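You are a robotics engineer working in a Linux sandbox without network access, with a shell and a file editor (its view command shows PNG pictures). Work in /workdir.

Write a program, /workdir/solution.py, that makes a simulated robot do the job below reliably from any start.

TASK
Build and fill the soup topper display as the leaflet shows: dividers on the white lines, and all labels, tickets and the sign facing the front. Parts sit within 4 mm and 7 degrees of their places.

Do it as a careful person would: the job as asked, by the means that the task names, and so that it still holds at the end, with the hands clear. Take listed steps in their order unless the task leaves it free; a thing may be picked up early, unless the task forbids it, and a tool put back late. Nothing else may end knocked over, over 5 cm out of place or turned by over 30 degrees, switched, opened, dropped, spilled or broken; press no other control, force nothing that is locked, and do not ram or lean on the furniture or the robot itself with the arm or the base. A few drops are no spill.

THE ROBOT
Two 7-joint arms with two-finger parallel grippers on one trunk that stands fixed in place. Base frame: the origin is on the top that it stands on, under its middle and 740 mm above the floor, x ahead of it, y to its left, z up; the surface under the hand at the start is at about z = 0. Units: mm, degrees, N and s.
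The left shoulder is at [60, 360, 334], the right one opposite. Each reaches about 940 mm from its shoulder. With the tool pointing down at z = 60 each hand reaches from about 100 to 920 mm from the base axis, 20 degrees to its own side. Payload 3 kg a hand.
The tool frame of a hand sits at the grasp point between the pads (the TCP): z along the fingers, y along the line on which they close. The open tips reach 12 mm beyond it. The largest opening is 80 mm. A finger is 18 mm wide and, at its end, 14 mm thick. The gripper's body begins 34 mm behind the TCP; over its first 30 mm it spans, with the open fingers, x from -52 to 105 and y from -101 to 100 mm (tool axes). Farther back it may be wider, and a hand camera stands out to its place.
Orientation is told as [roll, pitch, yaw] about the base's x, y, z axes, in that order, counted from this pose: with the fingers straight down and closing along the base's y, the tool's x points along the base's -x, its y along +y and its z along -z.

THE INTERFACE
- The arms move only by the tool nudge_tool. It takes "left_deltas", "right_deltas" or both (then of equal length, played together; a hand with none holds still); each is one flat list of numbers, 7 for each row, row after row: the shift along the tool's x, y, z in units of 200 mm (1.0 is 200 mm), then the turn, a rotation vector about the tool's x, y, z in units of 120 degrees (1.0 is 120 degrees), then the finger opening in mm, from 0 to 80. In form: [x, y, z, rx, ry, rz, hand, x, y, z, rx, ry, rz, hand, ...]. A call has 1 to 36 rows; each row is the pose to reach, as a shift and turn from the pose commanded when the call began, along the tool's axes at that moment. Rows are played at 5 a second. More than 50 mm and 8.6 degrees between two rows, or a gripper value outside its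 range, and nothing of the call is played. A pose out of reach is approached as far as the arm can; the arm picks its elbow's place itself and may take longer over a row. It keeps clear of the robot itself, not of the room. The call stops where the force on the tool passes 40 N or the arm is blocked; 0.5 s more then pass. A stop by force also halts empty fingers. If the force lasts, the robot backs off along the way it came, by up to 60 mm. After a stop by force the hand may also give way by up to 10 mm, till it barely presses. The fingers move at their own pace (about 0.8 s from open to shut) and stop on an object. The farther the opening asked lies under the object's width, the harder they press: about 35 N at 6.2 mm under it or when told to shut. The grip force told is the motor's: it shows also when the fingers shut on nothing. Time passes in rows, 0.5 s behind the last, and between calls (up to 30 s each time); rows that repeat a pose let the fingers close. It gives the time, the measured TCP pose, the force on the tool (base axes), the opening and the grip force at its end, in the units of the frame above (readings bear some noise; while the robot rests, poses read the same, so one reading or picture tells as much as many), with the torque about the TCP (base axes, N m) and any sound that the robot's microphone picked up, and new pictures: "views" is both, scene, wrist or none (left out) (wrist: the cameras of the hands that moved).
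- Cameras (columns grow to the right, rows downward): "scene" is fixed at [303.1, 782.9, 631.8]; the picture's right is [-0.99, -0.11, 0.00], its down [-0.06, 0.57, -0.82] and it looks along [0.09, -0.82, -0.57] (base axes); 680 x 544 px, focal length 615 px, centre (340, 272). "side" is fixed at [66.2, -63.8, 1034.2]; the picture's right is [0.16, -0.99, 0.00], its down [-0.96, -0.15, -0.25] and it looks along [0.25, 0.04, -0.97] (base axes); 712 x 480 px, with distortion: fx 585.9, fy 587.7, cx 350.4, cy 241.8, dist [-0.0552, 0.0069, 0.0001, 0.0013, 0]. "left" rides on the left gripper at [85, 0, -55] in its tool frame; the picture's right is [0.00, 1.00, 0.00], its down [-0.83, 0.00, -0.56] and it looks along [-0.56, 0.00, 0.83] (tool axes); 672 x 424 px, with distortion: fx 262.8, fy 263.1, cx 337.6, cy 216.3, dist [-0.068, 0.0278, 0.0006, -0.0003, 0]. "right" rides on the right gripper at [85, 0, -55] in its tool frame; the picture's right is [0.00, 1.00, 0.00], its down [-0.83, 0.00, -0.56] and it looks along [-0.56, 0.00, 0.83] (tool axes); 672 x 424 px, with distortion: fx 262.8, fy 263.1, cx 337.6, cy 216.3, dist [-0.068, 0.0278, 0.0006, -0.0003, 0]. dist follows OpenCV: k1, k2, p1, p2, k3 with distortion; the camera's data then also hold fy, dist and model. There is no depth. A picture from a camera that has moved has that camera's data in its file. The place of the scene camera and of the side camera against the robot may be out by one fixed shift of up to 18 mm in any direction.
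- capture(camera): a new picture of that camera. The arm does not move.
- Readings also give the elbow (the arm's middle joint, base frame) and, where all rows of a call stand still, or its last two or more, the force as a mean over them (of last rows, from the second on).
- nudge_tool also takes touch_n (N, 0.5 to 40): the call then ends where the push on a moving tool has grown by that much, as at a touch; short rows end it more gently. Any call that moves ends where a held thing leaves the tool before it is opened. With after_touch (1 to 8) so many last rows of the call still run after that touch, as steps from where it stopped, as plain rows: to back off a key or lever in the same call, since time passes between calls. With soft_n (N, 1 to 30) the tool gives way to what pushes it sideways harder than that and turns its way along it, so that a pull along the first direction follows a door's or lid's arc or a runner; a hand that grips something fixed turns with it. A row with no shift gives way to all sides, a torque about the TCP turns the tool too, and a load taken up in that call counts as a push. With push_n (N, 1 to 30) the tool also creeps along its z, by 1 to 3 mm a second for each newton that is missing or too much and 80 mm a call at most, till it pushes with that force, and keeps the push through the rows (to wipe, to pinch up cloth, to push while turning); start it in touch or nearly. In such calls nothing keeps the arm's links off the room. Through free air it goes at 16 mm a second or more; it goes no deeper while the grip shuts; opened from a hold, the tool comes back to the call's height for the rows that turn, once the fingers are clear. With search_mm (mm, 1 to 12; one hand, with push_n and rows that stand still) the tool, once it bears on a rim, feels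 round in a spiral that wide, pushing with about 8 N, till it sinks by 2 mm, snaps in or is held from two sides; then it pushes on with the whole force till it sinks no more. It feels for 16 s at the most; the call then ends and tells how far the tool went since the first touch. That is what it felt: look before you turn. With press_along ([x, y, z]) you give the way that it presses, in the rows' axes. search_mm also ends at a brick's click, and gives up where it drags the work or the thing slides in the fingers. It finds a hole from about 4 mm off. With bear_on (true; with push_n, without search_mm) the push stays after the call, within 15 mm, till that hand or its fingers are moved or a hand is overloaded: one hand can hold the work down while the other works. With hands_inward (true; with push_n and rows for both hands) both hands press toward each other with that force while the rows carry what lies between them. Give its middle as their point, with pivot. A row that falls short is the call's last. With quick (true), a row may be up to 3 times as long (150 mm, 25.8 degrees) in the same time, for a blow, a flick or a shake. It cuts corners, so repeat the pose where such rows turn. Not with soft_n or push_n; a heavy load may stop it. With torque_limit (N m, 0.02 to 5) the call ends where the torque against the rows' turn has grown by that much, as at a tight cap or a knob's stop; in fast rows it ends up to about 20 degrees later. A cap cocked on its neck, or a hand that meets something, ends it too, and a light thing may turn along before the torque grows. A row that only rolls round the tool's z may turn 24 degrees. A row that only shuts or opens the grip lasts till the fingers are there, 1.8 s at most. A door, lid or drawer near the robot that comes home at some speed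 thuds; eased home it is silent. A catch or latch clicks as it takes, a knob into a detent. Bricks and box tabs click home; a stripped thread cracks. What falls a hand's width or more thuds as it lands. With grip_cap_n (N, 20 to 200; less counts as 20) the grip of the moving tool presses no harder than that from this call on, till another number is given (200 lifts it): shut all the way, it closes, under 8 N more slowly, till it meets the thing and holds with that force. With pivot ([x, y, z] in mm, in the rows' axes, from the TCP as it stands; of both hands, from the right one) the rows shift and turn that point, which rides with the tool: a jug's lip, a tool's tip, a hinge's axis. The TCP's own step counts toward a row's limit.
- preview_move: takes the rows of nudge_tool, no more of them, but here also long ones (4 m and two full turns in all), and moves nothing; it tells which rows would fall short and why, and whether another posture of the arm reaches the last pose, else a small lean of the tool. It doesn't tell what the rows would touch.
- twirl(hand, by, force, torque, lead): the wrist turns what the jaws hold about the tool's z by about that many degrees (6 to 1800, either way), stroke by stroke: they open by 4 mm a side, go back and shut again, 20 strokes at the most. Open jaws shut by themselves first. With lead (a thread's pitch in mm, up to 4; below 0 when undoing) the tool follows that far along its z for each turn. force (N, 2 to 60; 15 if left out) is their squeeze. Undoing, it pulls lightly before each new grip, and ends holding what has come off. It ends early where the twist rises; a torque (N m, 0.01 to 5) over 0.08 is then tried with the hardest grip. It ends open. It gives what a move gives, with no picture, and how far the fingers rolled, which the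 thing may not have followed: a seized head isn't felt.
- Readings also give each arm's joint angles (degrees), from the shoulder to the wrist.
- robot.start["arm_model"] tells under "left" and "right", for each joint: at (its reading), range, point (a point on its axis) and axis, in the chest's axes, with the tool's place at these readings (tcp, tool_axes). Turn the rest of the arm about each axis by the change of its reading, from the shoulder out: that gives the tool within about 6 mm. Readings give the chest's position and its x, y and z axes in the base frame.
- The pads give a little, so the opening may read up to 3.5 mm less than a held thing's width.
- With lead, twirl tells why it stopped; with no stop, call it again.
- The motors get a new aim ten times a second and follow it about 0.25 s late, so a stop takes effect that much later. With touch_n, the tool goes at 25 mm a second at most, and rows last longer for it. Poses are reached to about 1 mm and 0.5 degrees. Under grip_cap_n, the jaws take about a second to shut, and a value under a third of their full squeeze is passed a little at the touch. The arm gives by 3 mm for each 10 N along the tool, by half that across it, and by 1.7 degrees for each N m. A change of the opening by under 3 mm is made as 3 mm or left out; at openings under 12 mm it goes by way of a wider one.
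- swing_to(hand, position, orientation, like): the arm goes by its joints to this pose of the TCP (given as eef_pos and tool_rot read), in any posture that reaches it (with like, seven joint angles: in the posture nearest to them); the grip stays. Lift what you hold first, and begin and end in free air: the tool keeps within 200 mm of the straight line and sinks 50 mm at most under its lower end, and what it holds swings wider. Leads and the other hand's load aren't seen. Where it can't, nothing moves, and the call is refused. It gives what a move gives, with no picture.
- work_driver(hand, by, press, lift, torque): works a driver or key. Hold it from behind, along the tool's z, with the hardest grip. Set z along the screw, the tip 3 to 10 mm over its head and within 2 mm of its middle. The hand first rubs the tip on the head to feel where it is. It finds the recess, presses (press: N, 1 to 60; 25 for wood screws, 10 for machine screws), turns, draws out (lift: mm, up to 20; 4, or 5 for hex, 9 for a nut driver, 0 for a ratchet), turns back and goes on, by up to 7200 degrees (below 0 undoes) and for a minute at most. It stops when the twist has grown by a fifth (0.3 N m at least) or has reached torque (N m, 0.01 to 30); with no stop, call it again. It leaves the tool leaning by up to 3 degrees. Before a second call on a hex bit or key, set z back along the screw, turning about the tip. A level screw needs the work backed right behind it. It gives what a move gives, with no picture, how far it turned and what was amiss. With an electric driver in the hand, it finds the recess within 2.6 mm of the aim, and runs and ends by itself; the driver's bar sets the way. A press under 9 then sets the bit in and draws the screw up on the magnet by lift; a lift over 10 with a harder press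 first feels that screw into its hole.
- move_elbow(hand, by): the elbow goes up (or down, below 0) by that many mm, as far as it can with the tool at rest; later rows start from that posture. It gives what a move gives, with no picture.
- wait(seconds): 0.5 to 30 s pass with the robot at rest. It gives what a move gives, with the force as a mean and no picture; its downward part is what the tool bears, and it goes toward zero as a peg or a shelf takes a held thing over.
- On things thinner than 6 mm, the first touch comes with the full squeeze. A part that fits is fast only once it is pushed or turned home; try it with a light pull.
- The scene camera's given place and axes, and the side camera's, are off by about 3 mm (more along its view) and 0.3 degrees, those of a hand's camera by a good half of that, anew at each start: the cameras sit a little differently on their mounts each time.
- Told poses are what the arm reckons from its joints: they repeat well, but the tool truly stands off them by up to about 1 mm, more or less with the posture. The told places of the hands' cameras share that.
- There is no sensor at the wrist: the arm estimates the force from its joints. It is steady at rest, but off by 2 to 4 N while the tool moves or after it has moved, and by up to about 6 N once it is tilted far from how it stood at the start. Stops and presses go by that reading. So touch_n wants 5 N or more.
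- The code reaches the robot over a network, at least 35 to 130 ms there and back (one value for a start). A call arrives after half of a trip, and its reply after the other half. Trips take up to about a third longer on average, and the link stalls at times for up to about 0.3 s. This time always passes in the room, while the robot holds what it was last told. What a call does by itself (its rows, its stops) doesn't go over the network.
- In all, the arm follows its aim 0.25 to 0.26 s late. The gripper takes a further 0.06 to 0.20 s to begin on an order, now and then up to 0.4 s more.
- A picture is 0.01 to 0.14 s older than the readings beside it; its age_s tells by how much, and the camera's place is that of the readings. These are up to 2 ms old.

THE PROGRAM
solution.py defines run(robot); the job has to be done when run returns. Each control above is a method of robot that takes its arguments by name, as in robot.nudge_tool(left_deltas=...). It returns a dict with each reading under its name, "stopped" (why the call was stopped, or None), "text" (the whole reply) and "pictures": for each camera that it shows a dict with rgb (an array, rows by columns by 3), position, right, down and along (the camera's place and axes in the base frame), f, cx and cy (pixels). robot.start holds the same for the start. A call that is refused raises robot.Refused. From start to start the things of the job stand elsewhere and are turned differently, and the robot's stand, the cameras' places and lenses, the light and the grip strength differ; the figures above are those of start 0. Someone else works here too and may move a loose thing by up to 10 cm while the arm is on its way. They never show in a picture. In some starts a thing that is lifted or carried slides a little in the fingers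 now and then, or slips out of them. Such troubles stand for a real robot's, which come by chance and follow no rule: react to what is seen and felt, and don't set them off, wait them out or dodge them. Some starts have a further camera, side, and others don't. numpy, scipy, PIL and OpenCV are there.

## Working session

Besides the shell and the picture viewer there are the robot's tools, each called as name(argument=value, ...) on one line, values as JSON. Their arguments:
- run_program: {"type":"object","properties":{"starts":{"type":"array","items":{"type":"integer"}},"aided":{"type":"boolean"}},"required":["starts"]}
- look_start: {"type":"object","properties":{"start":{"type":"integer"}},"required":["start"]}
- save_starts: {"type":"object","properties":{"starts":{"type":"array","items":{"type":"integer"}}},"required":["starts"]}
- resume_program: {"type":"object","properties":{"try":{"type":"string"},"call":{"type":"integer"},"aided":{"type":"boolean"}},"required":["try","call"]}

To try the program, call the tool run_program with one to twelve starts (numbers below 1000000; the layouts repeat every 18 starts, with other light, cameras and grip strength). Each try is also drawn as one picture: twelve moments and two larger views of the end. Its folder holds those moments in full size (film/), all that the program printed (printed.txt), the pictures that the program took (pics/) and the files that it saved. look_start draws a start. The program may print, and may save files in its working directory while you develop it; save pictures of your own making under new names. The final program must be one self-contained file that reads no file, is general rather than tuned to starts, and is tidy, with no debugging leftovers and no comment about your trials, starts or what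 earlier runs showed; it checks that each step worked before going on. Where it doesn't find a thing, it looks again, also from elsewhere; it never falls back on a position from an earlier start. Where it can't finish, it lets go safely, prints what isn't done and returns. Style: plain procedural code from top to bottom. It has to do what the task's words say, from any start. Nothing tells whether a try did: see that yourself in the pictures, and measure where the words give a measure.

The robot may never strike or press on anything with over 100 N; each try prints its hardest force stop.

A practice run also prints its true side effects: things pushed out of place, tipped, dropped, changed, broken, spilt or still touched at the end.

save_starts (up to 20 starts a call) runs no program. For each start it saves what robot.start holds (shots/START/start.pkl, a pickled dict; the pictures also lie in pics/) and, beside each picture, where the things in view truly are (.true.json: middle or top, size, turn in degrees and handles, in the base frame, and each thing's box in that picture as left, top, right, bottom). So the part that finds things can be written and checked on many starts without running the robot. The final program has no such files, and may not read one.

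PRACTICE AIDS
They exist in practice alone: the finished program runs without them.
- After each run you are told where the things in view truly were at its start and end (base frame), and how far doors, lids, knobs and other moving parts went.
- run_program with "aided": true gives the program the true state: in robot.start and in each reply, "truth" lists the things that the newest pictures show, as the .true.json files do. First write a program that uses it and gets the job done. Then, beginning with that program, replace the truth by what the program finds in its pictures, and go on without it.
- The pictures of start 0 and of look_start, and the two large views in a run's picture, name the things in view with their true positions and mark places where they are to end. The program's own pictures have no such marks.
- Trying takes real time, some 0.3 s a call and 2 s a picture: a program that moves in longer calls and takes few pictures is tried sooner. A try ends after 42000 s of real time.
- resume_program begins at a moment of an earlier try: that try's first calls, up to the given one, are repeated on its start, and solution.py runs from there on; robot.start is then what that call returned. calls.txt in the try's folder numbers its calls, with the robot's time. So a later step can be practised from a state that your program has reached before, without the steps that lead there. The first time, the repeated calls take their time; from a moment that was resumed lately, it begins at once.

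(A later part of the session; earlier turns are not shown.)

```bash
cd /workdir && cat dev/p8*.py
```

```text
# ---------------------------------------------------------------- picking up and setting down

SHIFTS = ((0, 0), (0, 0), (1.5, 0), (-1.5, 0), (0, 1.5), (0, -1.5))  # of the tries at a seat


def grasp(cell, hand, thing, grip, pose):
    """Shut the fingers on a thing that is at that pose; True if they hold it."""
    set_fingers(cell, hand, 0, grip_cap_n=thing.kind.squeeze)
    log("  gripped", cell.readings[hand + "_grip_width"], cell.readings[hand + "_grasp_force"], cell.readings[hand + "_ft_force"])  #dev
    if not grips_well(cell, hand, grip):
        set_fingers(cell, hand, grip.width + grip.spare)
        return False
    off = np.linalg.inv(tool_now(cell, hand)) @ pose @ grip.pose
    turn = np.degrees(np.arctan2(off[0, 2], off[2, 2]))  # in all other ways the fingers line it up
    thing.in_tool = frame((off[0, 3], 0, off[2, 3]), (0, turn, 0)) @ np.linalg.inv(grip.pose)
    thing.hand, thing.grip, thing.on, thing.place, thing.views, thing.misses = hand, grip, None, None, [], []
    return True


def pick_up(cell, plan):
    """Grip and lift a thing as planned; False if a closer look calls for a new plan."""
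    thing, hand, grip = plan.thing, plan.hand, plan.grip
    travel(cell, hand, plan.take.stations[0])
    planned = straightened(thing.pose)
    unchanged = look_at(cell, hand, thing)
    pose = straightened(thing.pose)
    shift, turn = gap(planned, pose)
    plan.take.rooms = None
    lay_out(cell, plan)
    if not unchanged or shift > 15 or turn > 20 or plan.room < -1.5:
        log("  new plan needed", shift, turn, [one and one.name for one in plan.blockers])  #dev
        return False
    back, above, there, _ = [tool_at(station) for station in plan.take.stations]
    go(cell, hand, *[back] * (shift > 3 or turn > 5), above)
    short = feel_to(cell, hand, there, 4)
    if short < 3 and grip.sink:
        feel_to(cell, hand, frame(grip.sink * unit((there - above)[:3, 3])) @ there, 1)
    if short > 3 + grip.sink or not grasp(cell, hand, thing, grip, pose):
        go(cell, hand, above, back)
        thing.misses.append(there)
        lose(thing)
        raise Setback("the fingers missed the " + thing.name)
    go(cell, hand, raised(tool_now(cell, hand), plan.take.lift + 12), step=10)
    return True


def parted(hand, station):
    """The station to which a hand goes on from a meeting: to its own side, and upright."""
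    return np.r_[station[:3] + (20, 130 * SIDE[hand], 20), 0, 0, station[5]]


def meet(cell, thing, meeting):
    """Hold a thing out at a meeting, and bring the other hand close; gives the tool pose that takes it."""
    giver, taker, grip = thing.hand, OTHER[thing.hand], meeting.grip
    cell.opening[taker] = min(80.0, grip.width + WIDE)
    back, there = [station_of(cell, taker, meeting.pose @ grip.pose @ frame((0, 0, -short))) for short in (50, 0)]
    scene = obstacles(cell, thing)
    way = route(cell, scene, taker, station_now(cell, taker), back, 80)
    if not (way and room_at(cell, scene, taker, there, 80) > 10 and arm_follows(cell, taker, [*way, there, parted(taker, there)])):
        raise NoWay("the " + taker + " hand cannot get to the other")
    station = station_of(cell, giver, meeting.pose @ np.linalg.inv(thing.in_tool))
    travel(cell, giver, station, onward=[parted(giver, station)])
    locate_load(cell, look(cell, giver), thing)
    back, there = [station_of(cell, taker, thing.pose @ grip.pose @ frame((0, 0, -short))) for short in (50, 0)]
    travel(cell, taker, back, onward=[there])
    return tool_at(there)


def hand_over(cell, thing):
    """Let the other hand take a held thing, in a grip that sets it upright; False if the hands cannot meet."""
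    giver, taker = thing.hand, OTHER[thing.hand]
    hold = Record(pose=np.linalg.inv(thing.in_tool), width=thing.grip.width)
    for meeting in meetings(cell, thing, giver, hold, resting_places(cell, thing))[:60]:
        with suppress(NoWay):
            there = meet(cell, thing, meeting)
            log("  PASS", thing.name, giver, station_now(cell, giver), station_of(cell, taker, there))  #dev
            if feel_to(cell, taker, there, 4) > 3 or not grasp(cell, taker, thing, meeting.grip, thing.pose):
                go(cell, taker, there @ frame((0, 0, -50)))
                raise Setback("the " + taker + " hand could not take the " + thing.name + " over")
            set_fingers(cell, giver, hold.width + RELEASE)
            go(cell, giver, tool_now(cell, giver) @ frame((0, 0, -45)), step=12)
            for hand in (giver, taker):
                with suppress(NoWay):
                    travel(cell, hand, parted(hand, station_now(cell, hand)))
            return True
    return False


def line_up(cell, thing, seat, height, shift):
    """Bring the held thing that high over its seat, by eye; gives the tool pose that seats it."""
    hand = thing.hand
    for _ in range(4):
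        view = look(cell, hand)
        if seat.carrier is not None:
            locate_carrier(cell, [view], seat.carrier)
        if locate_load(cell, view, thing) and seat.carrier is cell.base and is_product(thing):
            raise Setback("the " + thing.name + " has slid in the fingers")
        aim = frame((*shift, 0)) @ seat_pose(seat) @ np.linalg.inv(thing.in_tool)
        distance, turn = gap(raised(aim, height), tool_now(cell, hand))
        log("    off aim", vec(np.linalg.inv(tool_now(cell, hand)) @ raised(aim, height)))  #dev
        if distance < 1.5 and turn < 0.8:
            break
        go(cell, hand, raised(aim, height + 4), raised(aim, height), step=6)
    return aim


def lower_in(cell, thing, aim, height):
    """Lower the held thing from that height, feeling for its slot if it meets a rim; True if it is in."""
    hand = thing.hand
    go(cell, hand, raised(aim, height - 3))
    for force in (7, 10):
        short = feel_to(cell, hand, raised(aim, -1.5), 4 if is_product(thing) else 1.5, force) - 1.5
        log("  lowered: short", short, "lateral", (tool_now(cell, hand) - aim)[:2, 3], cell.readings[hand + "_ft_force"], cell.readings[hand + "_grip_width"])  #dev
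        if short < 3 or is_product(thing):
            return short < 5
    cell.readings = cell.robot.nudge_tool(**rows_for(cell, hand, [station_now(cell, hand)] * 2),
                                          push_n=8, search_mm=4, press_along=straight_down(cell, hand))
    follow_load(cell, hand)
    log("  searched:", (tool_now(cell, hand) - aim)[:3, 3], cell.readings[hand + "_ft_force"])  #dev
    return (tool_now(cell, hand) - aim)[2, 3] < 4


def set_down(cell, thing, seat):
    """Set the held thing on a seat, let it go and measure it."""
    hand, scene = thing.hand, obstacles(cell, thing)
    aim, height = seat_pose(seat) @ np.linalg.inv(thing.in_tool), free_height(scene, thing.kind, seat_pose(seat))
    stations = height and way_in(cell, hand, aim, height)
    if not height or room_along(cell, scene, hand, stations, thing.grip.width + RELEASE).min() < -3:
        raise NoWay("there is no room to set the " + thing.name + " down")
    travel(cell, hand, stations[3], onward=stations[2::-1])
    go(cell, hand, raised(aim, height))
    for shift in SHIFTS:
        aim = line_up(cell, thing, seat, height, shift)
        if lower_in(cell, thing, aim, height):
            break
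        go(cell, hand, raised(tool_now(cell, hand), 8), raised(aim, height + 4), raised(aim, height), step=6)
    else:
        raise Setback("the " + thing.name + " does not go into its seat")
    thing.hand, thing.on, thing.place = None, seat.carrier, seat.carrier and seat.place
    set_fingers(cell, hand, thing.grip.width + RELEASE)
    put(cell, thing, seat_pose(seat))
    back, above = [tool_at(station) for station in way_in(cell, hand, tool_now(cell, hand), 0)[:2]]
    with suppress(Setback):
        go(cell, hand, above, back, step=12)
    look_at(cell, hand, thing)


def set_anywhere(cell, thing, seats):
    """Set a held thing on the best of the seats that takes it; False if none does."""
    hand = thing.hand
    take_over(cell, hand)
    for seat in seats:
        seat.cost += strain(cell, hand, seat_pose(seat) @ np.linalg.inv(thing.in_tool))
    for seat in best_first(seats):
        log("  put away", thing.name, seat_pose(seat)[:3, 3], seat.cost)  #dev
        try:
            set_down(cell, thing, seat)
            return True
        except NoWay:
            continue
        except Setback:
            if thing.hand is None or seat.carrier is None or seat.carrier.pose is None:
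                raise
    return False


def put_away(cell, thing):
    """Set a held thing wherever it can wait: in a proper place, with one hand or both, else on the open bench."""
    if not (set_anywhere(cell, thing, resting_places(cell, thing))
            or hand_over(cell, thing) and set_anywhere(cell, thing, resting_places(cell, thing))
            or set_anywhere(cell, thing, free_spots(cell, thing))
            or set_anywhere(cell, thing, free_spots(cell, thing, straightened(DOWN @ thing.in_tool, 0)))):
        raise Setback("the " + thing.name + " cannot be set down")


def move_aside(cell, thing, avoid):
    """Move a thing away from the stations to avoid, or first one that stands in its way; False if none can be."""
    for _ in range(3):
        log("aside:", thing.name, thing.pose[:3, 3])  #dev
        plan, blocked = choose(cell, direct_plans(cell, [thing], resting_places(cell, thing, avoid)))
        if plan is not None or blocked is None:
            break
        thing, avoid = blocked.blockers[0], avoid + [blocked.take.stations[2], blocked.leave[2]]
    return carry_out(cell, plan)


def make_room(cell, blocked):
    """Move a thing that stands in the way of a plan; False if there is none that can be moved."""
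    return blocked is not None and move_aside(cell, blocked.blockers[0], [blocked.take.stations[2], blocked.leave[2]])


def clear_around(cell, thing):
    """Move a loose product away from around a thing; False if there is none that can be moved."""
    place = apply(thing.pose, thing.kind.heart)
    near = [Record(thing=one, cost=np.linalg.norm((one.pose[:3, 3] - place)[:2])) for one in others(cell, thing)
            if is_product(one) and one.on is None and is_upright(one.pose)]
    return any(move_aside(cell, one.thing, [place]) for one in best_first(near) if one.cost < 160)


def carry_out(cell, plan):
    """Do as a plan tells; False if there is none."""
    if plan is not None and pick_up(cell, plan):
        if plan.seat.carrier is IN_THE_AIR:
            put_away(cell, plan.thing)
        else:
            set_down(cell, plan.thing, plan.seat)
    return plan is not None


def bring(cell, things, seats):
    """Take one of the things to one of the seats, or make room for that; False if no hand can do either."""
    plan, blocked = choose(cell, direct_plans(cell, things, seats))
    return carry_out(cell, plan) or make_room(cell, blocked)


def drag_clear(cell, thing):
    """Put the shut fingers on a fallen thing and draw it to where it has more room; False if no hand can."""
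    for hand, (above, start, end, up) in islice(drags(cell, thing), 40):
        take_over(cell, hand)
        cell.opening[hand] = 0.0
        try:
            travel(cell, hand, above, onward=[start, end, up])
        except NoWay:
            continue
        log("DRAG", thing.name, hand, start, end)  #dev
        set_fingers(cell, hand, 0)
        thing.drawn_from.append(apply(thing.pose, thing.kind.heart))
        lose(thing)
        thing.misses, thing.last_pose = [], frame(end[:3] - start[:3]) @ thing.last_pose
        feel_to(cell, hand, raised(tool_at(start), -8), 3)
        here = station_now(cell, hand)
        cell.readings = cell.robot.nudge_tool(**rows_for(cell, hand, between([here, here + end - start], 6, 5)),
                                              push_n=7, touch_n=20, press_along=straight_down(cell, hand))
        log("  dragged", station_now(cell, hand), cell.readings[hand + "_ft_force"])  #dev
        draw_up(cell)
        return True
    return False


def stand_up(cell, thing):
    """One move towards having a fallen thing upright; False if none can be made.

    It is set up with one hand or with both; else it is laid or drawn into the open, or room is made round it."""
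    log("STAND UP", thing.name)  #dev
    seats, blocked = resting_places(cell, thing), None
    for planner in (lambda: direct_plans(cell, [thing], seats), lambda: passing_plans(cell, thing, seats),
                    lambda: direct_plans(cell, [thing], free_spots(cell, thing, straightened(thing.pose)))):
        plan, hindered = choose(cell, planner())
        if carry_out(cell, plan):
            if is_upright(thing.pose) and thing.kind is not DIVIDER:
                lose(thing)  # which way it faces has to be seen anew
            return True
        blocked = blocked or hindered
    if not is_product(thing) and len(thing.drawn_from) % 3 < 2:
        return drag_clear(cell, thing) or make_room(cell, blocked) or clear_around(cell, thing)
    return make_room(cell, blocked) or clear_around(cell, thing) or drag_clear(cell, thing)


# ---------------------------------------------------------------- the job

def leaflet_steps(cell):
    """What goes where on the base, in the leaflet's order."""
    places = [("divider", 0, y) for y in LINES[::-1]]
    places += [(colour + " ticket", TICKET_X, LANES[colour]) for colour in ("yellow", "green", "red")]
    places += [(name, x, LANES[kind.colour]) for name, kind in PRODUCTS.items() for x in (PRODUCT_X, -PRODUCT_X)]
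    places += [("sign", SIGN_X, 0)]
    return [Record(name=name, seats=[new_seat(cell.base, frame((x, y, FLOOR)) @ flip)
                                     for flip in FLIPS[:2 if name == "divider" else 1]]) for name, x, y in places]


def occupant(cell, step):
    return next((thing for thing in others(cell) if thing.name == step.name and thing.on is cell.base
                 and gap(thing.place, step.seats[0].place)[0] < 10), None)


def is_done(cell, step):
    thing = occupant(cell, step)
    if thing is None or cell.base.pose is None:
        return False
    centre = frame(thing.kind.middle)
    return any(shift < 3 and turn < 5 for shift, turn in
               (gap(thing.pose @ centre, seat_pose(seat) @ centre) for seat in step.seats))


def do_step(cell, steps, step):
    """One move towards having a step done: straight to its place, else by way of another."""
    log("STEP", step.name, step.seats[0].place[:2, 3], cell.readings["time_s"], "AGAIN" * (occupant(cell, step) is not None))  #dev
    placed = [occupant(cell, other) for other in steps if is_done(cell, other)]
    things = [occupant(cell, step)] if occupant(cell, step) else [
        thing for thing in cell.things if thing.name == step.name and thing not in placed]
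    if not bring(cell, things, step.seats):
        if not any(bring(cell, [thing], stepping_stones(cell, thing, step.seats)) for thing in things):
            raise Setback("the " + step.name + " cannot be reached")


def work(cell, steps):
    """Put right whatever is amiss, else go on with the first step that is not done."""
    find_lost(cell)
    held = [thing for thing in cell.things if thing.hand is not None]
    fallen = [thing for thing in cell.things if not is_upright(thing.pose)]
    open_steps = [step for step in steps if not is_done(cell, step)]
    if held:
        put_away(cell, held[0])
    elif fallen:
        if not any(stand_up(cell, thing) for thing in sorted(fallen, key=height_of, reverse=True)):
            raise Setback("the fallen " + fallen[0].name + " cannot be taken up")
    elif open_steps:
        do_step(cell, steps, open_steps[0])
    find_lost(cell)
    inspect(cell)


def recover(cell, start_afresh):
    """Raise the hands after a setback; when setbacks follow each other, the arms go back to their first posture."""
    draw_up(cell)
    for hand in SIDE:
        if start_afresh and not cell.parked[hand]:
            with suppress(Setback, cell.robot.Refused):
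                swing_home(cell, hand)


def let_go(cell):
    """Lower what a hand still holds until it rests on something, and take the hands clear."""
    for hand in sorted(SIDE, key=cell.parked.get):
        thing = held_by(cell, hand)
        if thing is not None:
            with suppress(Setback):
                feel_to(cell, hand, raised(tool_now(cell, hand), -tool_now(cell, hand)[2, 3]), 4)
            lose(thing)
            set_fingers(cell, hand, thing.grip.width + RELEASE)
            draw_up(cell)
        with suppress(Setback):
            park(cell, hand)


def new_cell(robot):
    """All that is known of the robot and the bench."""
    start = robot.start
    cell = Record(robot=robot, readings=start, bench_middle=None, working="right",
                  opening=dict.fromkeys(SIDE, 80.0), parked=dict.fromkeys(SIDE, False),
                  stopped={hand: [] for hand in SIDE}, correction=dict.fromkeys(SIDE, np.eye(4)), grey={}, mount={}, shoulder={}, arm={})
    cell.base, cell.block = new_thing("base", BASE), new_thing("block", BLOCK)
    cell.leaflet = new_thing("leaflet", LEAFLET)
    cell.things = [cell.base, cell.block, cell.leaflet, new_thing("mast", MAST, np.eye(4))]
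    cell.things += [new_thing(name, kind) for name, kind in PRODUCTS.items() for _ in range(2)]
    for hand in SIDE:
        cell.mount[hand] = np.linalg.inv(tool_now(cell, hand)) @ told_camera(start["pictures"][hand])
        cell.arm[hand] = arm_model(start, hand)
        cell.shoulder[hand] = cell.arm[hand].points[0]
        cell.things.append(new_thing("arm foot", ARM_FOOT, frame((*cell.shoulder[hand][:2], 0))))
    return cell


def run(robot):
    cell = new_cell(robot)
    if not take_stock(cell):
        print("Not done: nothing is built, for the base, the leaflet or the block is not to be seen.")
        return
    steps, most, vain, trouble = leaflet_steps(cell), 0, 0, None
    while vain < 20:
        try:
            work(cell, steps)
            trouble = None
        except (Setback, robot.Refused) as setback:
            log("SETBACK", setback)  #dev
            trouble = setback
            recover(cell, vain > 0 and vain % 2 == 0)
        done = sum(is_done(cell, step) for step in steps)
        if done == len(steps) and trouble is None:
            break
        vain += 1
        if done > most:
            most, vain, cell.stopped = done, 0, {hand: [] for hand in SIDE}
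    let_go(cell)
    left = [step.name for step in steps if not is_done(cell, step)]
    if left or trouble:
        print("Not done:", ", ".join(left) or "the last check", "(%s)" % trouble if trouble else "")
```

```bash
cd /workdir && cat dev/p7*.py
```

```text
# ---------------------------------------------------------------- choosing a hand and a grip

RELEASE = 9.0  # how much wider than a thing the fingers open to let it go
WIDE = 26.0  # and to take it from the other hand
IN_THE_AIR = Record(pose=np.eye(4))  # carries the seats to which things are only lifted


def strain(cell, hand, tool):
    """How awkward a tool pose is for an arm; infinite where it is not worth trying."""
    if tool[2, 2] > -0.45 or tool[2, 0] < -0.75:
        return np.inf
    roll, pitch, turn = station_of(cell, hand, tool)[3:]
    out = apply(tool, (0, 0, -190)) - cell.shoulder[hand]
    near, far = np.linalg.norm(out[:2]), np.linalg.norm(out)
    twist = abs(turn - np.degrees(np.arctan2(out[1], out[0])) + SIDE[hand] * 45)
    if near < 245 or far > 790 or twist > 172:
        return np.inf
    lean = 0.7 * (max(pitch, -2 * pitch) + abs(roll))
    return lean + max(0, 335 - near) * 0.6 + max(0, far - 700) * 0.4 + max(0, twist - 140)


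def holds(thing):
    """The grips by which a thing can be taken as it stands or lies."""
    if is_upright(thing.pose):
        return thing.kind.grips
    pose, found = straightened(thing.pose), []
    cloud = apply(pose, thing.kind.cloud)
    for point, axis, width in thing.kind.pinches:
        point, axis = apply(pose, point), pose[:3, :3] @ axis
        if abs(axis[2]) > 0.75:
            continue
        up = unit((0, 0, 1) - axis * axis[2])
        heights = ((cloud - point) @ up)[np.abs((cloud - point) @ np.cross(axis, up)) < 9]
        for side, pitch in grid((1, -1), (0, 20, -20, 30, -30, 40, -40, 50, 60)):
            tool = from_axes(point, side * axis, -up) @ frame(angles=(0, pitch, 0))
            reach = 12 * -(tool[:3, 2] @ up) + 9 * abs(tool[:3, 0] @ up)
            rise = max(0, heights.min() + reach + 1.5)
            if rise - reach < heights.max() - 1:
                found.append(Record(pose=np.linalg.inv(pose) @ frame(rise * up) @ tool, width=width, spare=10.0,
                                    cost=rise + 30 * abs(axis[2]), sink=5 * (rise > 4)))
    return found


def free_height(scene, kind, pose):
    """How far a thing has to go straight up from a pose to be clear of all around it."""
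    return next((height for height in range(12, 170, 3) if load_room(scene, kind, raised(pose, height)) > 6), None)


def way_in(cell, hand, tool, height):
    """The stations around a tool pose: drawn back, just above it, there, and lifted by the height."""
    above = frame(24 * unit((0, 0, 1) - tool[:3, 1] * tool[2, 1])) @ tool
    return [station_of(cell, hand, pose) for pose in (above @ frame((0, 0, -41)), above, tool, raised(tool, height + 12))]


def room_along(cell, scene, hand, stations, opening):
    return np.min([hand_room(cell, scene, hand, tool_at(station), opening)
                   for station in [stations[0], *between(stations[:3], 13, 7), *between(stations[2:], 13, 7)]], 0)


def takes(cell, things):
    """Every hand and grip that might take up one of the things."""
    found = []
    for thing in things:
        pose = straightened(thing.pose)
        for grip in holds(thing):
            tool = pose @ grip.pose
            missed = sum(np.linalg.norm((tool - miss)[:3, 3]) < 15 and abs(tool[:3, 1] @ miss[:3, 1]) > 0.8
                         for miss in thing.misses)
            for hand in SIDE:
                cost = strain(cell, hand, tool) + grip.cost + 15 * (hand != cell.working) + 60 * missed
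                if cost < np.inf and (is_upright(pose) or not missed):
                    found.append(Record(thing=thing, hand=hand, grip=grip, cost=cost, rooms=None, reached=None))
    return sorted(found, key=lambda take: take.cost)


def plan_for(cell, take, seat, cost=0.0):
    leave = seat_pose(seat) @ take.grip.pose
    cost += take.cost + seat.cost + strain(cell, take.hand, leave) + 5 * (leave[0, 0] + 1)
    return Record(thing=take.thing, hand=take.hand, grip=take.grip, take=take, seat=seat, cost=cost)


def direct_plans(cell, things, seats):
    """The plans in which one hand takes one of the things to one of the seats."""
    return [plan for take in takes(cell, things) for plan in best_first(plan_for(cell, take, seat) for seat in seats)[:8]]


def has_room(cell, scene, hand, kind, grip, pose):
    """Whether a hand with that grip has room to set a thing down at a pose, and to let it go."""
    height = free_height(scene, kind, pose)
    stations = height and way_in(cell, hand, pose @ grip.pose, height)
    return bool(height) and room_along(cell, scene, hand, stations, grip.width + RELEASE).min() > -1


def meetings(cell, thing, giver, hold, seats):
    """Poses in the air, and grips, for the other hand to take over a thing that is held so, to go to one of the seats.

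    The two hands lean away from each other, best with their cameras towards the robot."""
    taker, scene, grips, found = OTHER[giver], obstacles(cell, thing), [], []
    for grip in thing.kind.grips:
        if abs(grip.pose[:3, 2] @ hold.pose[:3, 2]) < 0.55 and grip.pose[2, 2] < -0.45:
            ends = best_first(Record(pose=seat_pose(seat), cost=seat.cost + strain(cell, taker, seat_pose(seat) @ grip.pose))
                              for seat in seats)
            cost = grip.cost / 3 - 10 * grip.pose[:3, 0] @ hold.pose[:3, 0]
            grips += [Record(grip=grip, ends=ends, cost=cost + end.cost) for end in ends[:1]]
    clear = (one for one in best_first(grips) if fits_hand(thing.kind, one.grip)
             and hands_clear(hold.pose, hold.width + RELEASE, one.grip.pose, min(80, one.grip.width + WIDE))
             and any(has_room(cell, scene, taker, thing.kind, one.grip, end.pose) for end in one.ends[:8]))
    for one in islice(clear, 4):
        first, second = hold.pose[:3, 2], one.grip.pose[:3, 2]
        vee = from_axes((hold.pose + one.grip.pose)[:3, 3] / 2, SIDE[giver] * unit(second - first), -unit(first + second))
        for x, z, tilt, turn in grid((400, 480), (220, 300), (0, -12, 12), (0, -30, 30, -60, 60)):
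            pose = frame((x, 0, z), (tilt, 0, turn)) @ np.linalg.inv(vee)
            tools = {giver: pose @ hold.pose, taker: pose @ one.grip.pose}
            cost = sum(strain(cell, hand, tool) + 40 * max(0, tool[0, 0] + 0.3) for hand, tool in tools.items())
            found.append(Record(pose=pose, grip=one.grip, cost=one.cost + cost + abs(turn) / 6))
    return best_first(found)


def passing_plans(cell, thing, seats):
    """The plans in which one hand lifts a thing so that the other can take it over, for one of the seats."""
    plans = {False: [], True: []}
    for take in takes(cell, [thing]):
        plan = plan_for(cell, take, new_seat(IN_THE_AIR, raised(straightened(thing.pose), 150)))
        lay_out(cell, plan)
        if not plan.blockers or len(plans[True]) < 3 and can_be_cleared(cell, plan):
            for meeting in meetings(cell, thing, take.hand, take.grip, seats)[:1]:
                plan.cost += meeting.cost
                plans[bool(plan.blockers)].append(plan)
        if len(plans[False]) > 20:
            break
    return plans[False] + plans[True]


def fits_hand(kind, grip):
    """Whether the open hand has room round the thing itself."""
    return box_distance(apply(np.linalg.inv(grip.pose), kind.cloud), hand_bounds(grip.width + grip.spare)).min() > 2


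def lay_out_take(cell, scene, take):
    """Work out the way to a thing and up with it, and the room that this leaves."""
    kind, grip, pose = take.thing.kind, take.grip, straightened(take.thing.pose)
    take.lift, take.rooms = free_height(scene, kind, pose), np.r_[np.zeros(len(scene.things)), -9]
    if take.lift and fits_hand(kind, grip):
        take.stations = way_in(cell, take.hand, pose @ grip.pose, take.lift)
        take.rooms = room_along(cell, scene, take.hand, take.stations, grip.width + grip.spare)


def lay_out(cell, plan):
    """Work out a plan's ways in and out, and what stands in them; the bench and its walls count as None."""
    take, goal, scene = plan.take, seat_pose(plan.seat), obstacles(cell, plan.thing)
    if take.rooms is None:
        lay_out_take(cell, scene, take)
    drop = take.rooms[-1] > -1.5 and free_height(scene, plan.thing.kind, goal)
    plan.blockers, plan.room = [None], -9
    if drop:
        plan.leave = way_in(cell, plan.hand, goal @ plan.grip.pose, drop)
        rooms = np.minimum(take.rooms, room_along(cell, scene, plan.hand, plan.leave, plan.grip.width + RELEASE))
        plan.blockers, plan.room = [[*scene.things, None][k] for k in np.flatnonzero(rooms < 0)], rooms.min()


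def workable(cell, plan):
    """Whether the arm can do the whole of a plan from where it is."""
    hand, grip, take = plan.hand, plan.grip, plan.take
    load = (plan.thing.kind, np.linalg.inv(grip.pose))
    carry = route(cell, obstacles(cell, plan.thing), hand, take.stations[3], plan.leave[3], grip.width, load)
    if carry is None:
        return False
    take_over(cell, hand)
    cell.opening[hand] = min(80.0, grip.width + grip.spare)
    come = way_to(cell, hand, take.stations[0])
    if come is not None and in_reach(cell, hand, come + take.stations[1:] + carry + plan.leave[2::-1]):
        return True
    take.reached = take.reached or come is not None and in_reach(cell, hand, come + take.stations[1:])
    return False


def best_first(plans):
    return sorted((plan for plan in plans if plan.cost < np.inf), key=lambda plan: plan.cost)


def can_be_cleared(cell, plan):
    """Whether a plan that is laid out would do, once loose products are out of its way.

    For a fallen thing, products and dividers may also be taken off the base."""
    hand, fallen = plan.hand, not is_upright(plan.thing.pose)
    if not all(one and (is_product(one) and (fallen or one.on is None) or fallen and one.kind is DIVIDER)
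               for one in plan.blockers):
        return False
    take, leave = plan.take.stations, plan.leave
    come, carry = bowed(cell, hand, station_now(cell, hand), take[3]), bowed(cell, hand, take[3], leave[3])
    return arm_follows(cell, hand, [*come, take[3], take[2], take[3], *carry, leave[3], leave[2]])


def choose(cell, plans):
    """The best plan that can be done now; else None and the best one for which room can be made."""
    plans, clear, blocked, tried = best_first(plans)[:600], [], None, 0
    for k, plan in enumerate(plans):
        hindered = plan.take.rooms is not None and plan.take.rooms.min() < 0
        if plan.take.reached is not False and not (hindered and blocked):
            lay_out(cell, plan)
            if not plan.blockers:
                plan.cost += 2 * max(0, 6 - plan.room) + 20 * max(0, 2 - plan.room)
                clear.append(plan)
            elif blocked is None and can_be_cleared(cell, plan):
                blocked = plan
        clear.sort(key=lambda one: one.cost)
        while clear and tried < 40 and (k + 1 == len(plans) or clear[0].cost <= plans[k + 1].cost):
            best = clear.pop(0)
            if best.take.reached is not False:
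                tried += 1
                log("  try", best.thing.name, best.hand, best.take.stations[2], best.leave[2], "width", best.grip.width, "cost", best.cost, "room", best.room)  #dev
                if workable(cell, best):
                    return best, None
    return None, blocked


def free_spots(cell, thing, attitude=np.eye(4), avoid=()):
    """New seats on the open bench, away from the stations to avoid, for a thing turned as the attitude tells."""
    (_, back), (right, left) = bench(cell)
    spots = grid(np.arange(180, back - 130, 25), np.arange(right + 130, left - 130, 25))
    scene = obstacles(cell, thing)
    room = cKDTree(scene.points[scene.points[:, 2] < 200, :2]).query(spots)[0]
    from_base = np.abs((spots - cell.base.pose[:2, 3]) @ cell.base.pose[:2, :2])
    feet = np.array([np.linalg.norm(spots - shoulder[:2], axis=1) for shoulder in cell.shoulder.values()])
    distances = np.linalg.norm(spots - thing.pose[:2, 3], axis=1)
    costs = distances / 15 + np.maximum(0, 115 - room) + np.maximum(0, 350 - feet.min(0)) / 3
    costs += np.maximum(0, right + 280 - spots[:, 1]) / 4
    if not is_upright(attitude):  # a hand that sets it up leans, and needs more room
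        costs += np.maximum(0, 380 - spots[:, 0]) / 2 + np.maximum(0, 180 - room) / 2
    costs[distances < 60 * (thing.hand is None)] = np.inf
    for station in avoid:
        costs[np.linalg.norm(spots - station[:2], axis=1) < 170] = np.inf
    attitude = resting(thing.kind, attitude)
    radius = np.linalg.norm(apply(attitude, thing.kind.cloud)[:, :2], axis=1).max()
    costs[(room < radius + 25) | ((from_base[:, 0] < 235) & (from_base[:, 1] < 215))] = np.inf
    chosen = []
    while len(chosen) < 32 and costs.min() < np.inf:
        best = np.argmin(costs)
        chosen += [new_seat(None, frame((*spots[best], 0), (0, 0, turn)) @ attitude, costs[best] + abs(turn) / 8)
                   for turn in range(-135, 181, 45)]
        costs[np.linalg.norm(spots - spots[best], axis=1) < 70] = np.inf
    return chosen


def fixed_seats(cell, thing):
    """The free slots and holders of the base and the block that take a part, either way round."""
    if thing.kind is DIVIDER:
        on_base, on_block = frame([(0, y, FLOOR) for y in LINES]), RAILS
    elif thing.kind is SIGN:
        on_base, on_block = [frame((SIGN_X, 0, FLOOR))], [STAND]
    elif is_product(thing):
        return []
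    else:
        on_base, on_block = frame([(TICKET_X, y, FLOOR) for y in LANES.values()]), HOLDERS
    seats = [new_seat(carrier, place @ FLIPS[turned], 20 * turned * (thing.kind is not DIVIDER))
             for carrier, places in ((cell.base, on_base), (cell.block, on_block)) for place in places for turned in (0, 1)]
    scene = obstacles(cell, thing, cell.base, cell.block)
    return [seat for seat in seats if load_room(scene, thing.kind, seat_pose(seat)) > 1]


def resting_places(cell, thing, avoid=()):
    """Where a thing can stand and wait, other than where it stands now and away from the stations to avoid.

    No part waits on the base before its step has come."""
    if is_product(thing):
        return free_spots(cell, thing, avoid=avoid)
    stands = thing.hand is None and is_upright(thing.pose)
    divided = all(one.on is cell.base for one in cell.things if one.kind is DIVIDER)
    due = thing.kind is DIVIDER or divided and thing.kind is not SIGN
    seats = [seat for seat in fixed_seats(cell, thing)
             if (due or seat.carrier is cell.block) and not (stands and gap(seat_pose(seat), thing.pose)[0] < 15)]
    for seat in seats:
        seat.cost += 40 * (seat.carrier is cell.base and thing.kind is not DIVIDER)
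        seat.cost += sum(max(0, 170 - np.linalg.norm(seat_pose(seat)[:2, 3] - station[:2])) for station in avoid)
    return seats


def stepping_stones(cell, thing, seats):
    """The resting places from which a thing could go on to one of the seats."""
    found, pose = [], thing.pose
    for seat in resting_places(cell, thing):
        thing.pose = seat_pose(seat)
        for plan in best_first(direct_plans(cell, [thing], seats))[:12]:
            lay_out(cell, plan)
            if can_be_cleared(cell, plan):
                found.append(new_seat(seat.carrier, seat.place, seat.cost + plan.cost))
                break
    thing.pose = pose
    return found


def drag_shifts(cell, scene, thing):
    """Shifts of a fallen thing along the bench to where the fingers have more room for it, the best first."""
    kind, found = thing.kind, []
    cloud, heart = apply(thing.pose, kind.cloud), apply(thing.pose, kind.heart)
    flat, lowest = frame((*heart[:2], 0)) @ resting(kind, straightened(thing.pose, 0)), cloud[:, 2].min()
    pinches = [(flat @ grip.pose, grip.width + grip.spare) for grip in holds(Record(kind=kind, pose=flat))]
    pinches = [(tool, opening) for tool, opening in pinches if tool[2, 2] < -0.99][:8]
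    higher = cKDTree(scene.points[scene.points[:, 2] > lowest + 2, :2])
    for bearing, length in grid(np.arange(24) * np.pi / 12, (25, 45, 80, 120, 160, 200)[:6 if lowest < 5 else 2]):
        shift = length * np.array([np.cos(bearing), np.sin(bearing), 0])
        bumps = sum(higher.query((cloud + shift * k / length)[:, :2])[0].min() < 3 for k in np.arange(length, 10, -15))
        rooms = [max(min(hand_room(cell, scene, hand, frame(shift) @ tool, opening)[:-1].min(),
                         10 - strain(cell, hand, frame(shift) @ tool) / 3) for hand in SIDE) for tool, opening in pinches]
        gain = 2 * np.clip([*rooms, 0], -15, 8).mean() + 25 * (max(rooms, default=0) > 2)
        again = any(np.linalg.norm((heart + shift - place)[:2]) < 40 for place in thing.drawn_from)
        found.append(Record(shift=shift, cost=length / 25 + 8 * bumps + 30 * again - gain))
    return [one.shift for one in best_first(found)]


def drags(cell, thing):
    """Hands and stations to draw a fallen thing by its top to a better place, the best first."""
    scene, cloud, heart = obstacles(cell, thing), apply(thing.pose, thing.kind.cloud), apply(thing.pose, thing.kind.heart)
    longest = np.ptp(thing.kind.solids[0].corners, axis=0)
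    ahead, starts = thing.pose[:3, np.argmax(longest)] * longest.max() * 0.35, []
    for spot, pitch, turn in grid((0, 1, -1), (0, 20, -20, 35), range(0, 360, 30)):
        point = heart + spot * ahead
        point[2] = cloud[np.linalg.norm((cloud - point)[:, :2], axis=1) < 14, 2].max() + abs(pitch) / 6
        tool = frame(point, (0, pitch, turn)) @ DOWN @ frame((0, 0, -12))
        if hand_room(cell, scene, "left", tool, 0).min() > -1:
            starts += [Record(hand=hand, tool=tool, ahead=spot * ahead, cost=strain(cell, hand, tool) + 20 * abs(spot))
                       for hand in SIDE]
    for shift in drag_shifts(cell, scene, thing)[:60] if starts else ():
        ways = [start for start in best_first(starts) if start.ahead @ shift > -1]
        for start in ways[::len(ways) // 25 + 1]:
            tools = [frame(by) @ start.tool for by in ((0, 0, 30), (0, 0, 0), shift, shift + (0, 0, 60))]
            if strain(cell, start.hand, tools[2]) < 90 and hand_room(cell, scene, start.hand, tools[2], 0).min() > -1:
                stations = [station_of(cell, start.hand, tool) for tool in tools]
                if room_along(cell, scene, start.hand, stations, 0).min() > -1:
                    yield start.hand, stations
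```

```bash
cd /workdir && cat dev/p5*.py dev/p3*.py
```

```text
# ---------------------------------------------------------------- keeping clear of things

def hand_bounds(opening):
    """Boxes around the hand in the tool frame, each with the margin that it keeps."""
    rows = [(-22, 22, -101, 101, -80, -34, 5), (-31, 31, -101, 101, -112, -65, 5),  # body
            (-52, -20, -18, 18, -82, -45, 3), (72, 112, -20, 20, -85, -48, 5), (25, 95, -14, 14, -115, -70, 5),
            (-46, 46, -90, 90, -155, -110, 5), (-52, 52, -52, 52, -290, -150, 5)]  # wrist
    for side in (1, -1):
        for x, y0, y1, z0, z1 in ((9, 0, 14, -8, 12), (10, 2, 20, -21, -8), (11, 6, 26, -34, -21)):
            rows.append((-x, x, *sorted(side * (opening / 2 + y) for y in (y0, y1)), z0, z1, 1))
    return np.array(rows, float)


@lru_cache
def hand_model(opening):
    """The hand as a thing, for the other one to keep clear of."""
    return model(None, (160, 200, 300), [box(*row[:6].reshape(3, 2), step=6) for row in hand_bounds(opening)])


def box_distance(points, bounds):
    """Distance of each box from each point; below 0 inside."""
    bounds = np.float32(bounds)
    x, y, z = [np.maximum(bounds[:, 2 * k, None] - along, along - bounds[:, 2 * k + 1, None])
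               for k, along in enumerate(np.float32(points.T))]
    outside = np.sqrt(np.maximum(x, 0) ** 2 + np.maximum(y, 0) ** 2 + np.maximum(z, 0) ** 2)
    return outside + np.minimum(np.maximum(np.maximum(x, y), z), 0)


def points_within(scene, pose, low, high):
    """The scene's points that lie in a box, in the frame of the pose, and the things that they belong to."""
    x, y, z = local = pose[:3, :3].T @ scene.points.T - (pose[:3, 3] @ pose[:3, :3])[:, None]
    near = (x > low[0]) & (x < high[0]) & (y > low[1]) & (y < high[1]) & (z > low[2]) & (z < high[2])
    return local[:, near].T, scene.owners[near]


def forearm(cell, hand, tool):
    """Points along the forearm, with the elbow up."""
    joint, axis = apply(tool, (0, 0, -207)), tool[:3, 2]
    back = cell.shoulder[hand] + (0, 0, 300) - joint
    wrist = joint + 88 * unit(back - axis * (back @ axis))
    out = wrist - cell.shoulder[hand]
    length = np.linalg.norm(out)
    along = np.clip((length ** 2 + 327 ** 2 - 393 ** 2) / (2 * length), -327, 327)
    up = unit(np.array([0, 0, 1.0]) - unit(out) * unit(out)[2])
    elbow = cell.shoulder[hand] + unit(out) * along + up * np.sqrt(327 ** 2 - along ** 2)
    return wrist + np.outer((0, 0.2, 0.4), elbow - wrist)


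def obstacles(cell, *but, more=()):
    """The surface points of all that stands about, and the thing that each belongs to."""
    things = [*others(cell, *but), *more]
    points = np.vstack([apply(thing.pose, thing.kind.cloud) for thing in things])
    owners = np.repeat(np.arange(len(things)), [len(thing.kind.cloud) for thing in things])
    tall = (points[:, 2] > 110) & np.array([thing.kind is not ARM_FOOT for thing in things])[owners]
    return Record(things=things, points=np.asfortranarray(points), owners=owners, tall=points[tall], tall_owners=owners[tall])


def load_room(scene, kind, pose):
    """How far a thing at that pose is from all else."""
    points = points_within(scene, pose, *span(kind.middle, kind.size + 60))[0]
    floor = apply(pose, np.vstack([solid.corners for solid in kind.solids]))[:, 2].min()
    return min(floor, box_distance(points, kind.bounds).min(initial=30))


def hand_room(cell, scene, hand, tool, opening):
    """How much room the hand has to each thing of the scene, and last to the bench and its walls."""
    bounds = hand_bounds(opening)
    room = np.full(len(scene.things) + 1, 30.0)
    points, owners = points_within(scene, tool, (-85, -135, -320), (145, 135, 45))
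    np.minimum.at(room, owners, (box_distance(points, bounds) - bounds[:, 6:]).min(0))
    np.minimum.at(room, scene.tall_owners, cdist(forearm(cell, hand, tool), scene.tall).min(0) - 68)
    middles = apply(tool, (bounds[:, 0:6:2] + bounds[:, 1:6:2]) / 2)
    halves = (bounds[:, 1:6:2] - bounds[:, 0:6:2]) / 2 @ np.abs(tool[:3, :3]).T + bounds[:, 6:]
    (_, back), (right, _) = bench(cell)
    room[-1] = min(30, (middles - halves)[:, 2].min(), back - 8 - (middles + halves)[:, 0].max(),
                   (middles - halves)[:, 1].min() - right - 8)
    return room


def hands_clear(still, opening, tool, other_opening):
    """Whether a hand can come straight in to a tool pose, and the still one then draw straight back."""
    bounds, cloud = hand_bounds(other_opening), hand_model(round(opening)).cloud
    for back, other_back in ((0, 0), (0, 20), (0, 45), (20, 0), (45, 0)):
        local = np.linalg.inv(tool @ frame((0, 0, -other_back))) @ still @ frame((0, 0, -back))
        if (box_distance(apply(local, cloud), bounds) - bounds[:, 6:]).min() < 2:
            return False
    return True


def room_at(cell, scene, hand, station, opening, load=None):
    """The least room of the hand and of its load, which is a kind and its pose in the tool."""
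    tool = tool_at(station)
    room = hand_room(cell, scene, hand, tool, opening).min()
    return room if load is None else min(room, load_room(scene, load[0], tool @ load[1]))


def safe_height(cell):
    """How high an empty hand travels: higher while a thing may be anywhere."""
    return 190 if any(thing.pose is None for thing in cell.things) else 140


def pushed_out(cell, hand, station, reach):
    """The station moved away from the mast and the arms' feet, to where the hand can turn freely."""
    station, own, other = np.array(station, float), cell.shoulder[hand][:2], cell.shoulder[OTHER[hand]][:2]
    for centre, least, most in [(np.zeros(2), 200, None), (other, 250, None), (own, reach, 730)] * 3:
        away = station[:2] - centre
        station[:2] = centre + unit(away) * np.clip(np.linalg.norm(away), least, most)
    return station


def bowed(cell, hand, start, end, reach=330):
    """Stations from near one station to near another, which keep at least that reach from the shoulder."""
    start, end = [pushed_out(cell, hand, station, reach) for station in (start, end)]
    return [pushed_out(cell, hand, start + (end - start) * k / 3, reach) for k in range(4)]


def route(cell, scene, hand, start, end, opening, load=None, reach=330):
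    """The lowest clear way from one station to another, as stations without the first; or None."""
    ends = [room_at(cell, scene, hand, station, opening, load) for station in (start, end)]
    if ends[1] < -3:
        return None
    far = np.linalg.norm(start[:3] - end[:3]) > 60 or np.abs(start[3:] - end[3:]).max() > 20
    lowest = max(min(start[2], end[2]), safe_height(cell) if load is None and far else 0)
    for height in lowest + np.array([0, 15, 30, 50, 75, 100, 135, 175, 220, 280]):
        ups = [np.r_[station[:2], max(station[2], height), station[3:]] for station in (start, end)]
        middle = bowed(cell, hand, *ups, reach) if far else ups
        for way in ([*middle, end], [ups[0], *middle, ups[1], end]):
            for station in between([start, *way], 14, 7):
                needed = min(12, *(min(room - 1, 4) + max(0, np.linalg.norm(station[:2] - at[:2]) - 15) / 5
                                   for room, at in zip(ends, (start, end))))
                if room_at(cell, scene, hand, station, opening, load) < needed:
                    break
            else:
                return way
    return None


def unwind(cell, hand, room):
    """Bring an arm that has wound itself up back to a posture with its elbow up, in swings that the room allows."""
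    arm, third = cell.arm[hand], np.eye(7)[2]
    for _ in range(4):
        now = joints_now(cell, hand)
        tool, angles = arm_pose(arm, now)[0], now
        while abs(angles[2]) > 3:
            trial = joints_for(cell, hand, angles - 3 * third * np.sign(angles), tool, 1 - third)
            if (trial is None or np.abs(trial - arm.limits).min() < min(2, np.abs(now - arm.limits).min())
                    or np.dot(gap(tool, arm_pose(arm, (trial + now) / 2)[0]), (1, 3)) > room - 8):
                break
            angles = trial
        if abs(angles[2] - now[2]) > 12:
            with suppress(cell.robot.Refused):
                cell.readings = cell.robot.swing_to(hand=hand, position=cell.readings[hand + "_eef_pos"],
                                                    orientation=cell.readings[hand + "_tool_rot"], like=angles.tolist())
            follow_load(cell, hand)
            log("   unwound", np.int32(now), np.int32(angles), np.int32(joints_now(cell, hand)), "room", room)  #dev
        if abs(joints_now(cell, hand)[2] - now[2]) < 6:
            break


def surroundings(cell, hand):
    """What a hand has to keep clear of, how wide its fingers stand, and its load."""
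    thing, other = held_by(cell, hand), OTHER[hand]
    beside = new_thing("hand", hand_model(round(cell.readings[other + "_grip_width"])), tool_now(cell, other))
    return (obstacles(cell, thing, more=[] if cell.parked[other] else [beside]),
            max(cell.opening[hand], cell.readings[hand + "_grip_width"]), thing and (thing.kind, thing.in_tool))


def way_to(cell, hand, end):
    """A clear way that the arm can follow, with what it holds, from where it is; or None."""
    if any(np.linalg.norm(end - vain) < 8 for vain in cell.stopped[hand]):
        return None
    scene, opening, load = surroundings(cell, hand)
    if cell.parked[OTHER[hand]]:
        unwind(cell, hand, room_at(cell, scene, hand, station_now(cell, hand), opening, load))
    for reach in (330, 470):
        way = route(cell, scene, hand, station_now(cell, hand), end, opening, load, reach)
        if way is not None and arm_follows(cell, hand, way):
            return way
    return None


def swing_home(cell, hand):
    """Take an arm that has no way on back to its first posture by its joints, rising till that swing is clear."""
    arm, start = cell.arm[hand], cell.robot.start
    for _ in range(4):
        (scene, opening, load), now = surroundings(cell, hand), joints_now(cell, hand)
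        poses = [arm_pose(arm, now + (arm.at - now) * share) for share in np.linspace(0, 1, 30)]
        if all(room_at(cell, scene, hand, station_of(cell, hand, tool), opening, load) > 15
               and joints[3, 1] > elbow_limit(cell, hand) for tool, _, joints in poses):
            cell.readings = cell.robot.swing_to(hand=hand, position=start[hand + "_eef_pos"],
                                                orientation=start[hand + "_tool_rot"], like=arm.at.tolist())
            cell.parked[hand] = False
            follow_load(cell, hand)
            log("  SWUNG", hand, np.int32(now), np.int32(joints_now(cell, hand)))  #dev
            return
        higher = station_now(cell, hand) + (0, 0, 60, 0, 0, 0)
        if higher[2] > 480 or room_at(cell, scene, hand, higher, opening, load) < 5 or not move(cell, hand, [higher]):
            return


def travel(cell, hand, end, onward=None):
    """Take the hand, with what it holds, to a station; with onward, only if it can then go on through these."""
    way = way_to(cell, hand, np.array(end, float))
    if way is None or onward is not None and not in_reach(cell, hand, way + onward):
        raise NoWay("there is no clear way for the " + hand + " hand")
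    if not move(cell, hand, way, step=30 if held_by(cell, hand) else 45):
        cell.stopped[hand].append(way[-1])
        raise Setback("the " + hand + " hand was stopped on its way")


def park(cell, hand):
    """Take a hand out of the other one's way; an arm that cannot rise at once first goes aside."""
    if not cell.parked[hand]:
        (_, back), (right, _) = bench(cell)
        spots = {"left": (320, 680, 430, 0, 0, 40), "right": (min(520, back - 160), right + 170, 500, 0, 0, 0)}
        try:
            travel(cell, hand, spots[hand])
        except NoWay:
            cell.stopped[hand] = [end for end in cell.stopped[hand] if end[2] < 400]
            travel(cell, hand, (450, 300 * SIDE[hand], 240, 0, 0, 0))
            travel(cell, hand, spots[hand])
        cell.parked[hand] = True


def take_over(cell, hand):
    park(cell, OTHER[hand])
    cell.working = hand


def draw_up(cell):
    """Raise hands that are low, straight up."""
    for hand in SIDE:
        station, height = station_now(cell, hand), safe_height(cell)
        if station[2] < height - 3:
            with suppress(Setback):
                move(cell, hand, [np.r_[station[:2], height + 10, station[3:]]], 20)
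# ---------------------------------------------------------------- moving the arms

SIDE = {"left": 1, "right": -1}
OTHER = {"left": "right", "right": "left"}


def tool_at(station):
    """Tool pose of a station: x, y, z, roll, pitch and a yaw that is not wrapped."""
    return frame(station[:3], station[3:]) @ DOWN


def tool_now(cell, hand):
    return tool_at([*cell.readings[hand + "_eef_pos"], *cell.readings[hand + "_tool_rot"]])


def joints_now(cell, hand):
    return np.array(cell.readings[hand + "_joint angles"])


def station_of(cell, hand, pose, roll_joint=-45.0):
    """The station of a tool pose whose yaw keeps the last joint nearest to the given angle."""
    angles = Rotation.from_matrix((pose @ DOWN)[:3, :3]).as_euler("xyz", degrees=True)
    outward = apply(pose, (0, 0, -200)) - cell.shoulder[hand]
    middle = np.degrees(np.arctan2(outward[1], outward[0])) + SIDE[hand] * roll_joint
    return np.r_[pose[:3, 3], angles[:2], middle + wrap(angles[2] - middle)]


def station_now(cell, hand):
    return station_of(cell, hand, tool_now(cell, hand), joints_now(cell, hand)[6])


def between(stations, step, turn):
    """Stations along a path, without its first, no farther apart than step and turn."""
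    path = []
    for a, b in zip(stations, stations[1:]):
        change = np.subtract(b, a)
        count = int(max(np.linalg.norm(change[:3]) / step, np.linalg.norm(change[3:] * (2, 1, 1)) / turn)) + 1
        path += [a + change * (k + 1) / count for k in range(count)]
    return path


def rows_for(cell, hand, path):
    back = np.linalg.inv(tool_now(cell, hand))
    rows = []
    for station in path:
        local = back @ tool_at(station)
        turn = Rotation.from_matrix(local[:3, :3]).as_rotvec(degrees=True)
        rows += [*local[:3, 3] / 200, *turn / 120, cell.opening[hand]]
    return {hand + "_deltas": [float(value) for value in rows]}


def move(cell, hand, stations, step=40.0, **options):
    """Go through the stations; True if the hand got to the last one without a stop."""
    cell.parked[hand] = False
    path = between([station_now(cell, hand), *stations], step, 7.5)
    path.append(path[-1])
    while path:
        count = len(path) if len(path) <= 22 else 20
        goal = tool_at(path[count - 1])
        leeway = 3 + 0.015 * gap(tool_now(cell, hand), goal)[0]
        cell.readings = cell.robot.nudge_tool(**rows_for(cell, hand, path[:count]), **options)
        follow_load(cell, hand)
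        shift, turn = gap(tool_now(cell, hand), goal)
        if cell.readings["stopped"] or shift > leeway or turn > 2.5:
            log("   move ended", hand, shift, turn, path[count - 1], joints_now(cell, hand), cell.readings[hand + "_ft_force"])  #dev
            return False
        path = path[count:]
    return True


def go(cell, hand, *tools, step=25):
    """A short straight move through tool poses."""
    joint = joints_now(cell, hand)[6]
    if not move(cell, hand, [station_of(cell, hand, tool, joint) for tool in tools], step):
        raise Setback("the " + hand + " hand was stopped")


def feel_to(cell, hand, tool, step, force=7):
    """Go to a tool pose, but stop at a touch; gives how far short of it the hand ends."""
    way = unit((tool - tool_now(cell, hand))[:3, 3])
    move(cell, hand, [station_of(cell, hand, tool, joints_now(cell, hand)[6])], step, touch_n=force)
    return (tool - tool_now(cell, hand))[:3, 3] @ way


def straight_down(cell, hand):
    """Which way is down, in the tool's axes."""
    return (-tool_now(cell, hand)[2, :3]).tolist()


def held_by(cell, hand):
    return next((thing for thing in cell.things if thing.hand == hand), None)


def grips_well(cell, hand, grip):
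    return max(0.6, grip.width - 5) < cell.readings[hand + "_grip_width"] < grip.width + 3


def follow_load(cell, hand):
    """Note where the hand has taken its load, and whether it still has it."""
    thing = held_by(cell, hand)
    if thing is not None:
        put(cell, thing, tool_now(cell, hand) @ thing.in_tool)
        if not grips_well(cell, hand, thing.grip) or "left the tool" in (cell.readings["stopped"] or ""):
            log("SLIP", thing.name, thing.pose[:3, 3], cell.readings[hand + "_grip_width"])  #dev
            lose(thing)
            raise Setback("the " + thing.name + " left the fingers")


def set_fingers(cell, hand, opening, **options):
    """Open or shut the fingers on the spot."""
    cell.opening[hand] = float(np.clip(opening, 0, 80))
    cell.readings = cell.robot.nudge_tool(**rows_for(cell, hand, [station_now(cell, hand)] * 3), **options)


def arm_model(start, hand):
    """An arm's joints and its tool, as they stand at the start, in the base frame."""
    told, chest = start["arm_model"][hand], frame(start["chest position"])
    chest[:3, :3] = np.transpose(start["chest axes"])
    return Record(at=np.array(told["at"]), limits=np.transpose(told["range"]), points=apply(chest, told["point"]),
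                  axes=unit(told["axis"] @ chest[:3, :3].T), tool=chest @ from_axes(told["tcp"], *told["tool_axes"][1:]))


def arm_pose(arm, angles):
    """The tool's pose at these joint angles, and the axis and the place of each joint."""
    links = np.tile(np.eye(4), (8, 1, 1))
    links[1:, :3, :3] = Rotation.from_rotvec(arm.axes * (angles - arm.at)[:, None], degrees=True).as_matrix()
    links[1:, :3, 3] = arm.points - np.einsum("kij,kj->ki", links[1:, :3, :3], arm.points)
    for k in range(1, 8):
        links[k] = links[k - 1] @ links[k]
    axes, points = [np.einsum("kij,kj->ki", links[:7, :3, :3], part) for part in (arm.axes, arm.points)]
    return links[7] @ arm.tool, axes, points + links[:7, :3, 3]


def elbow_limit(cell, hand):
    """The least y for an elbow, which keeps it off the wall on the right."""
    return min(bench(cell)[1][0] + 120, cell.readings[hand + "_elbow"][1] - 10)


def joints_for(cell, hand, angles, goal, free=np.ones(7)):
    """The nearest joint angles for a tool pose close by; None if out of reach or the elbow nears the wall."""
    arm = cell.arm[hand]
    for _ in range(2):
        tool, axes, points = arm_pose(arm, angles)
        turn = Rotation.from_matrix(goal[:3, :3] @ tool[:3, :3].T).as_rotvec()
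        error = np.r_[(goal - tool)[:3, 3] / 1000, turn]
        rates = np.c_[np.cross(axes, tool[:3, 3] - points) / 1000, axes].T * free
        wanted = angles + np.degrees(np.linalg.pinv(rates) @ error)
        rates[:, wanted != np.clip(wanted, *arm.limits)] = 0
        angles = np.clip(angles + np.degrees(np.linalg.pinv(rates) @ error), *arm.limits)
    if points[3, 1] < elbow_limit(cell, hand) or np.linalg.norm(error[:3]) > 0.02 or np.linalg.norm(turn) > 0.1:
        if free.all(): log("   arm cannot follow", hand, goal[:3, 3], np.int32(angles), points[3, 1])  #dev
        return None
    return angles


def arm_follows(cell, hand, stations):
    """Whether the arm, moving its joints as little as it can, gets along a way."""
    angles = joints_now(cell, hand)
    for station in between([station_now(cell, hand), *stations], 40, 10):
        angles = joints_for(cell, hand, angles, tool_at(station))
        if angles is None:
            return False
    return True


def in_reach(cell, hand, stations):
    """Whether the arm can go through the stations, by our own reckoning and by the robot's."""
    if not arm_follows(cell, hand, stations):
        return False
    path = between([station_now(cell, hand), *stations], 400.0, 60.0)
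    try:
        text = cell.robot.preview_move(**rows_for(cell, hand, path))["text"]
    except cell.robot.Refused:
        return False
    if "fall short" in text: log("   preview:", len(path), text[:170])  #dev
    return "fall short" not in text
```

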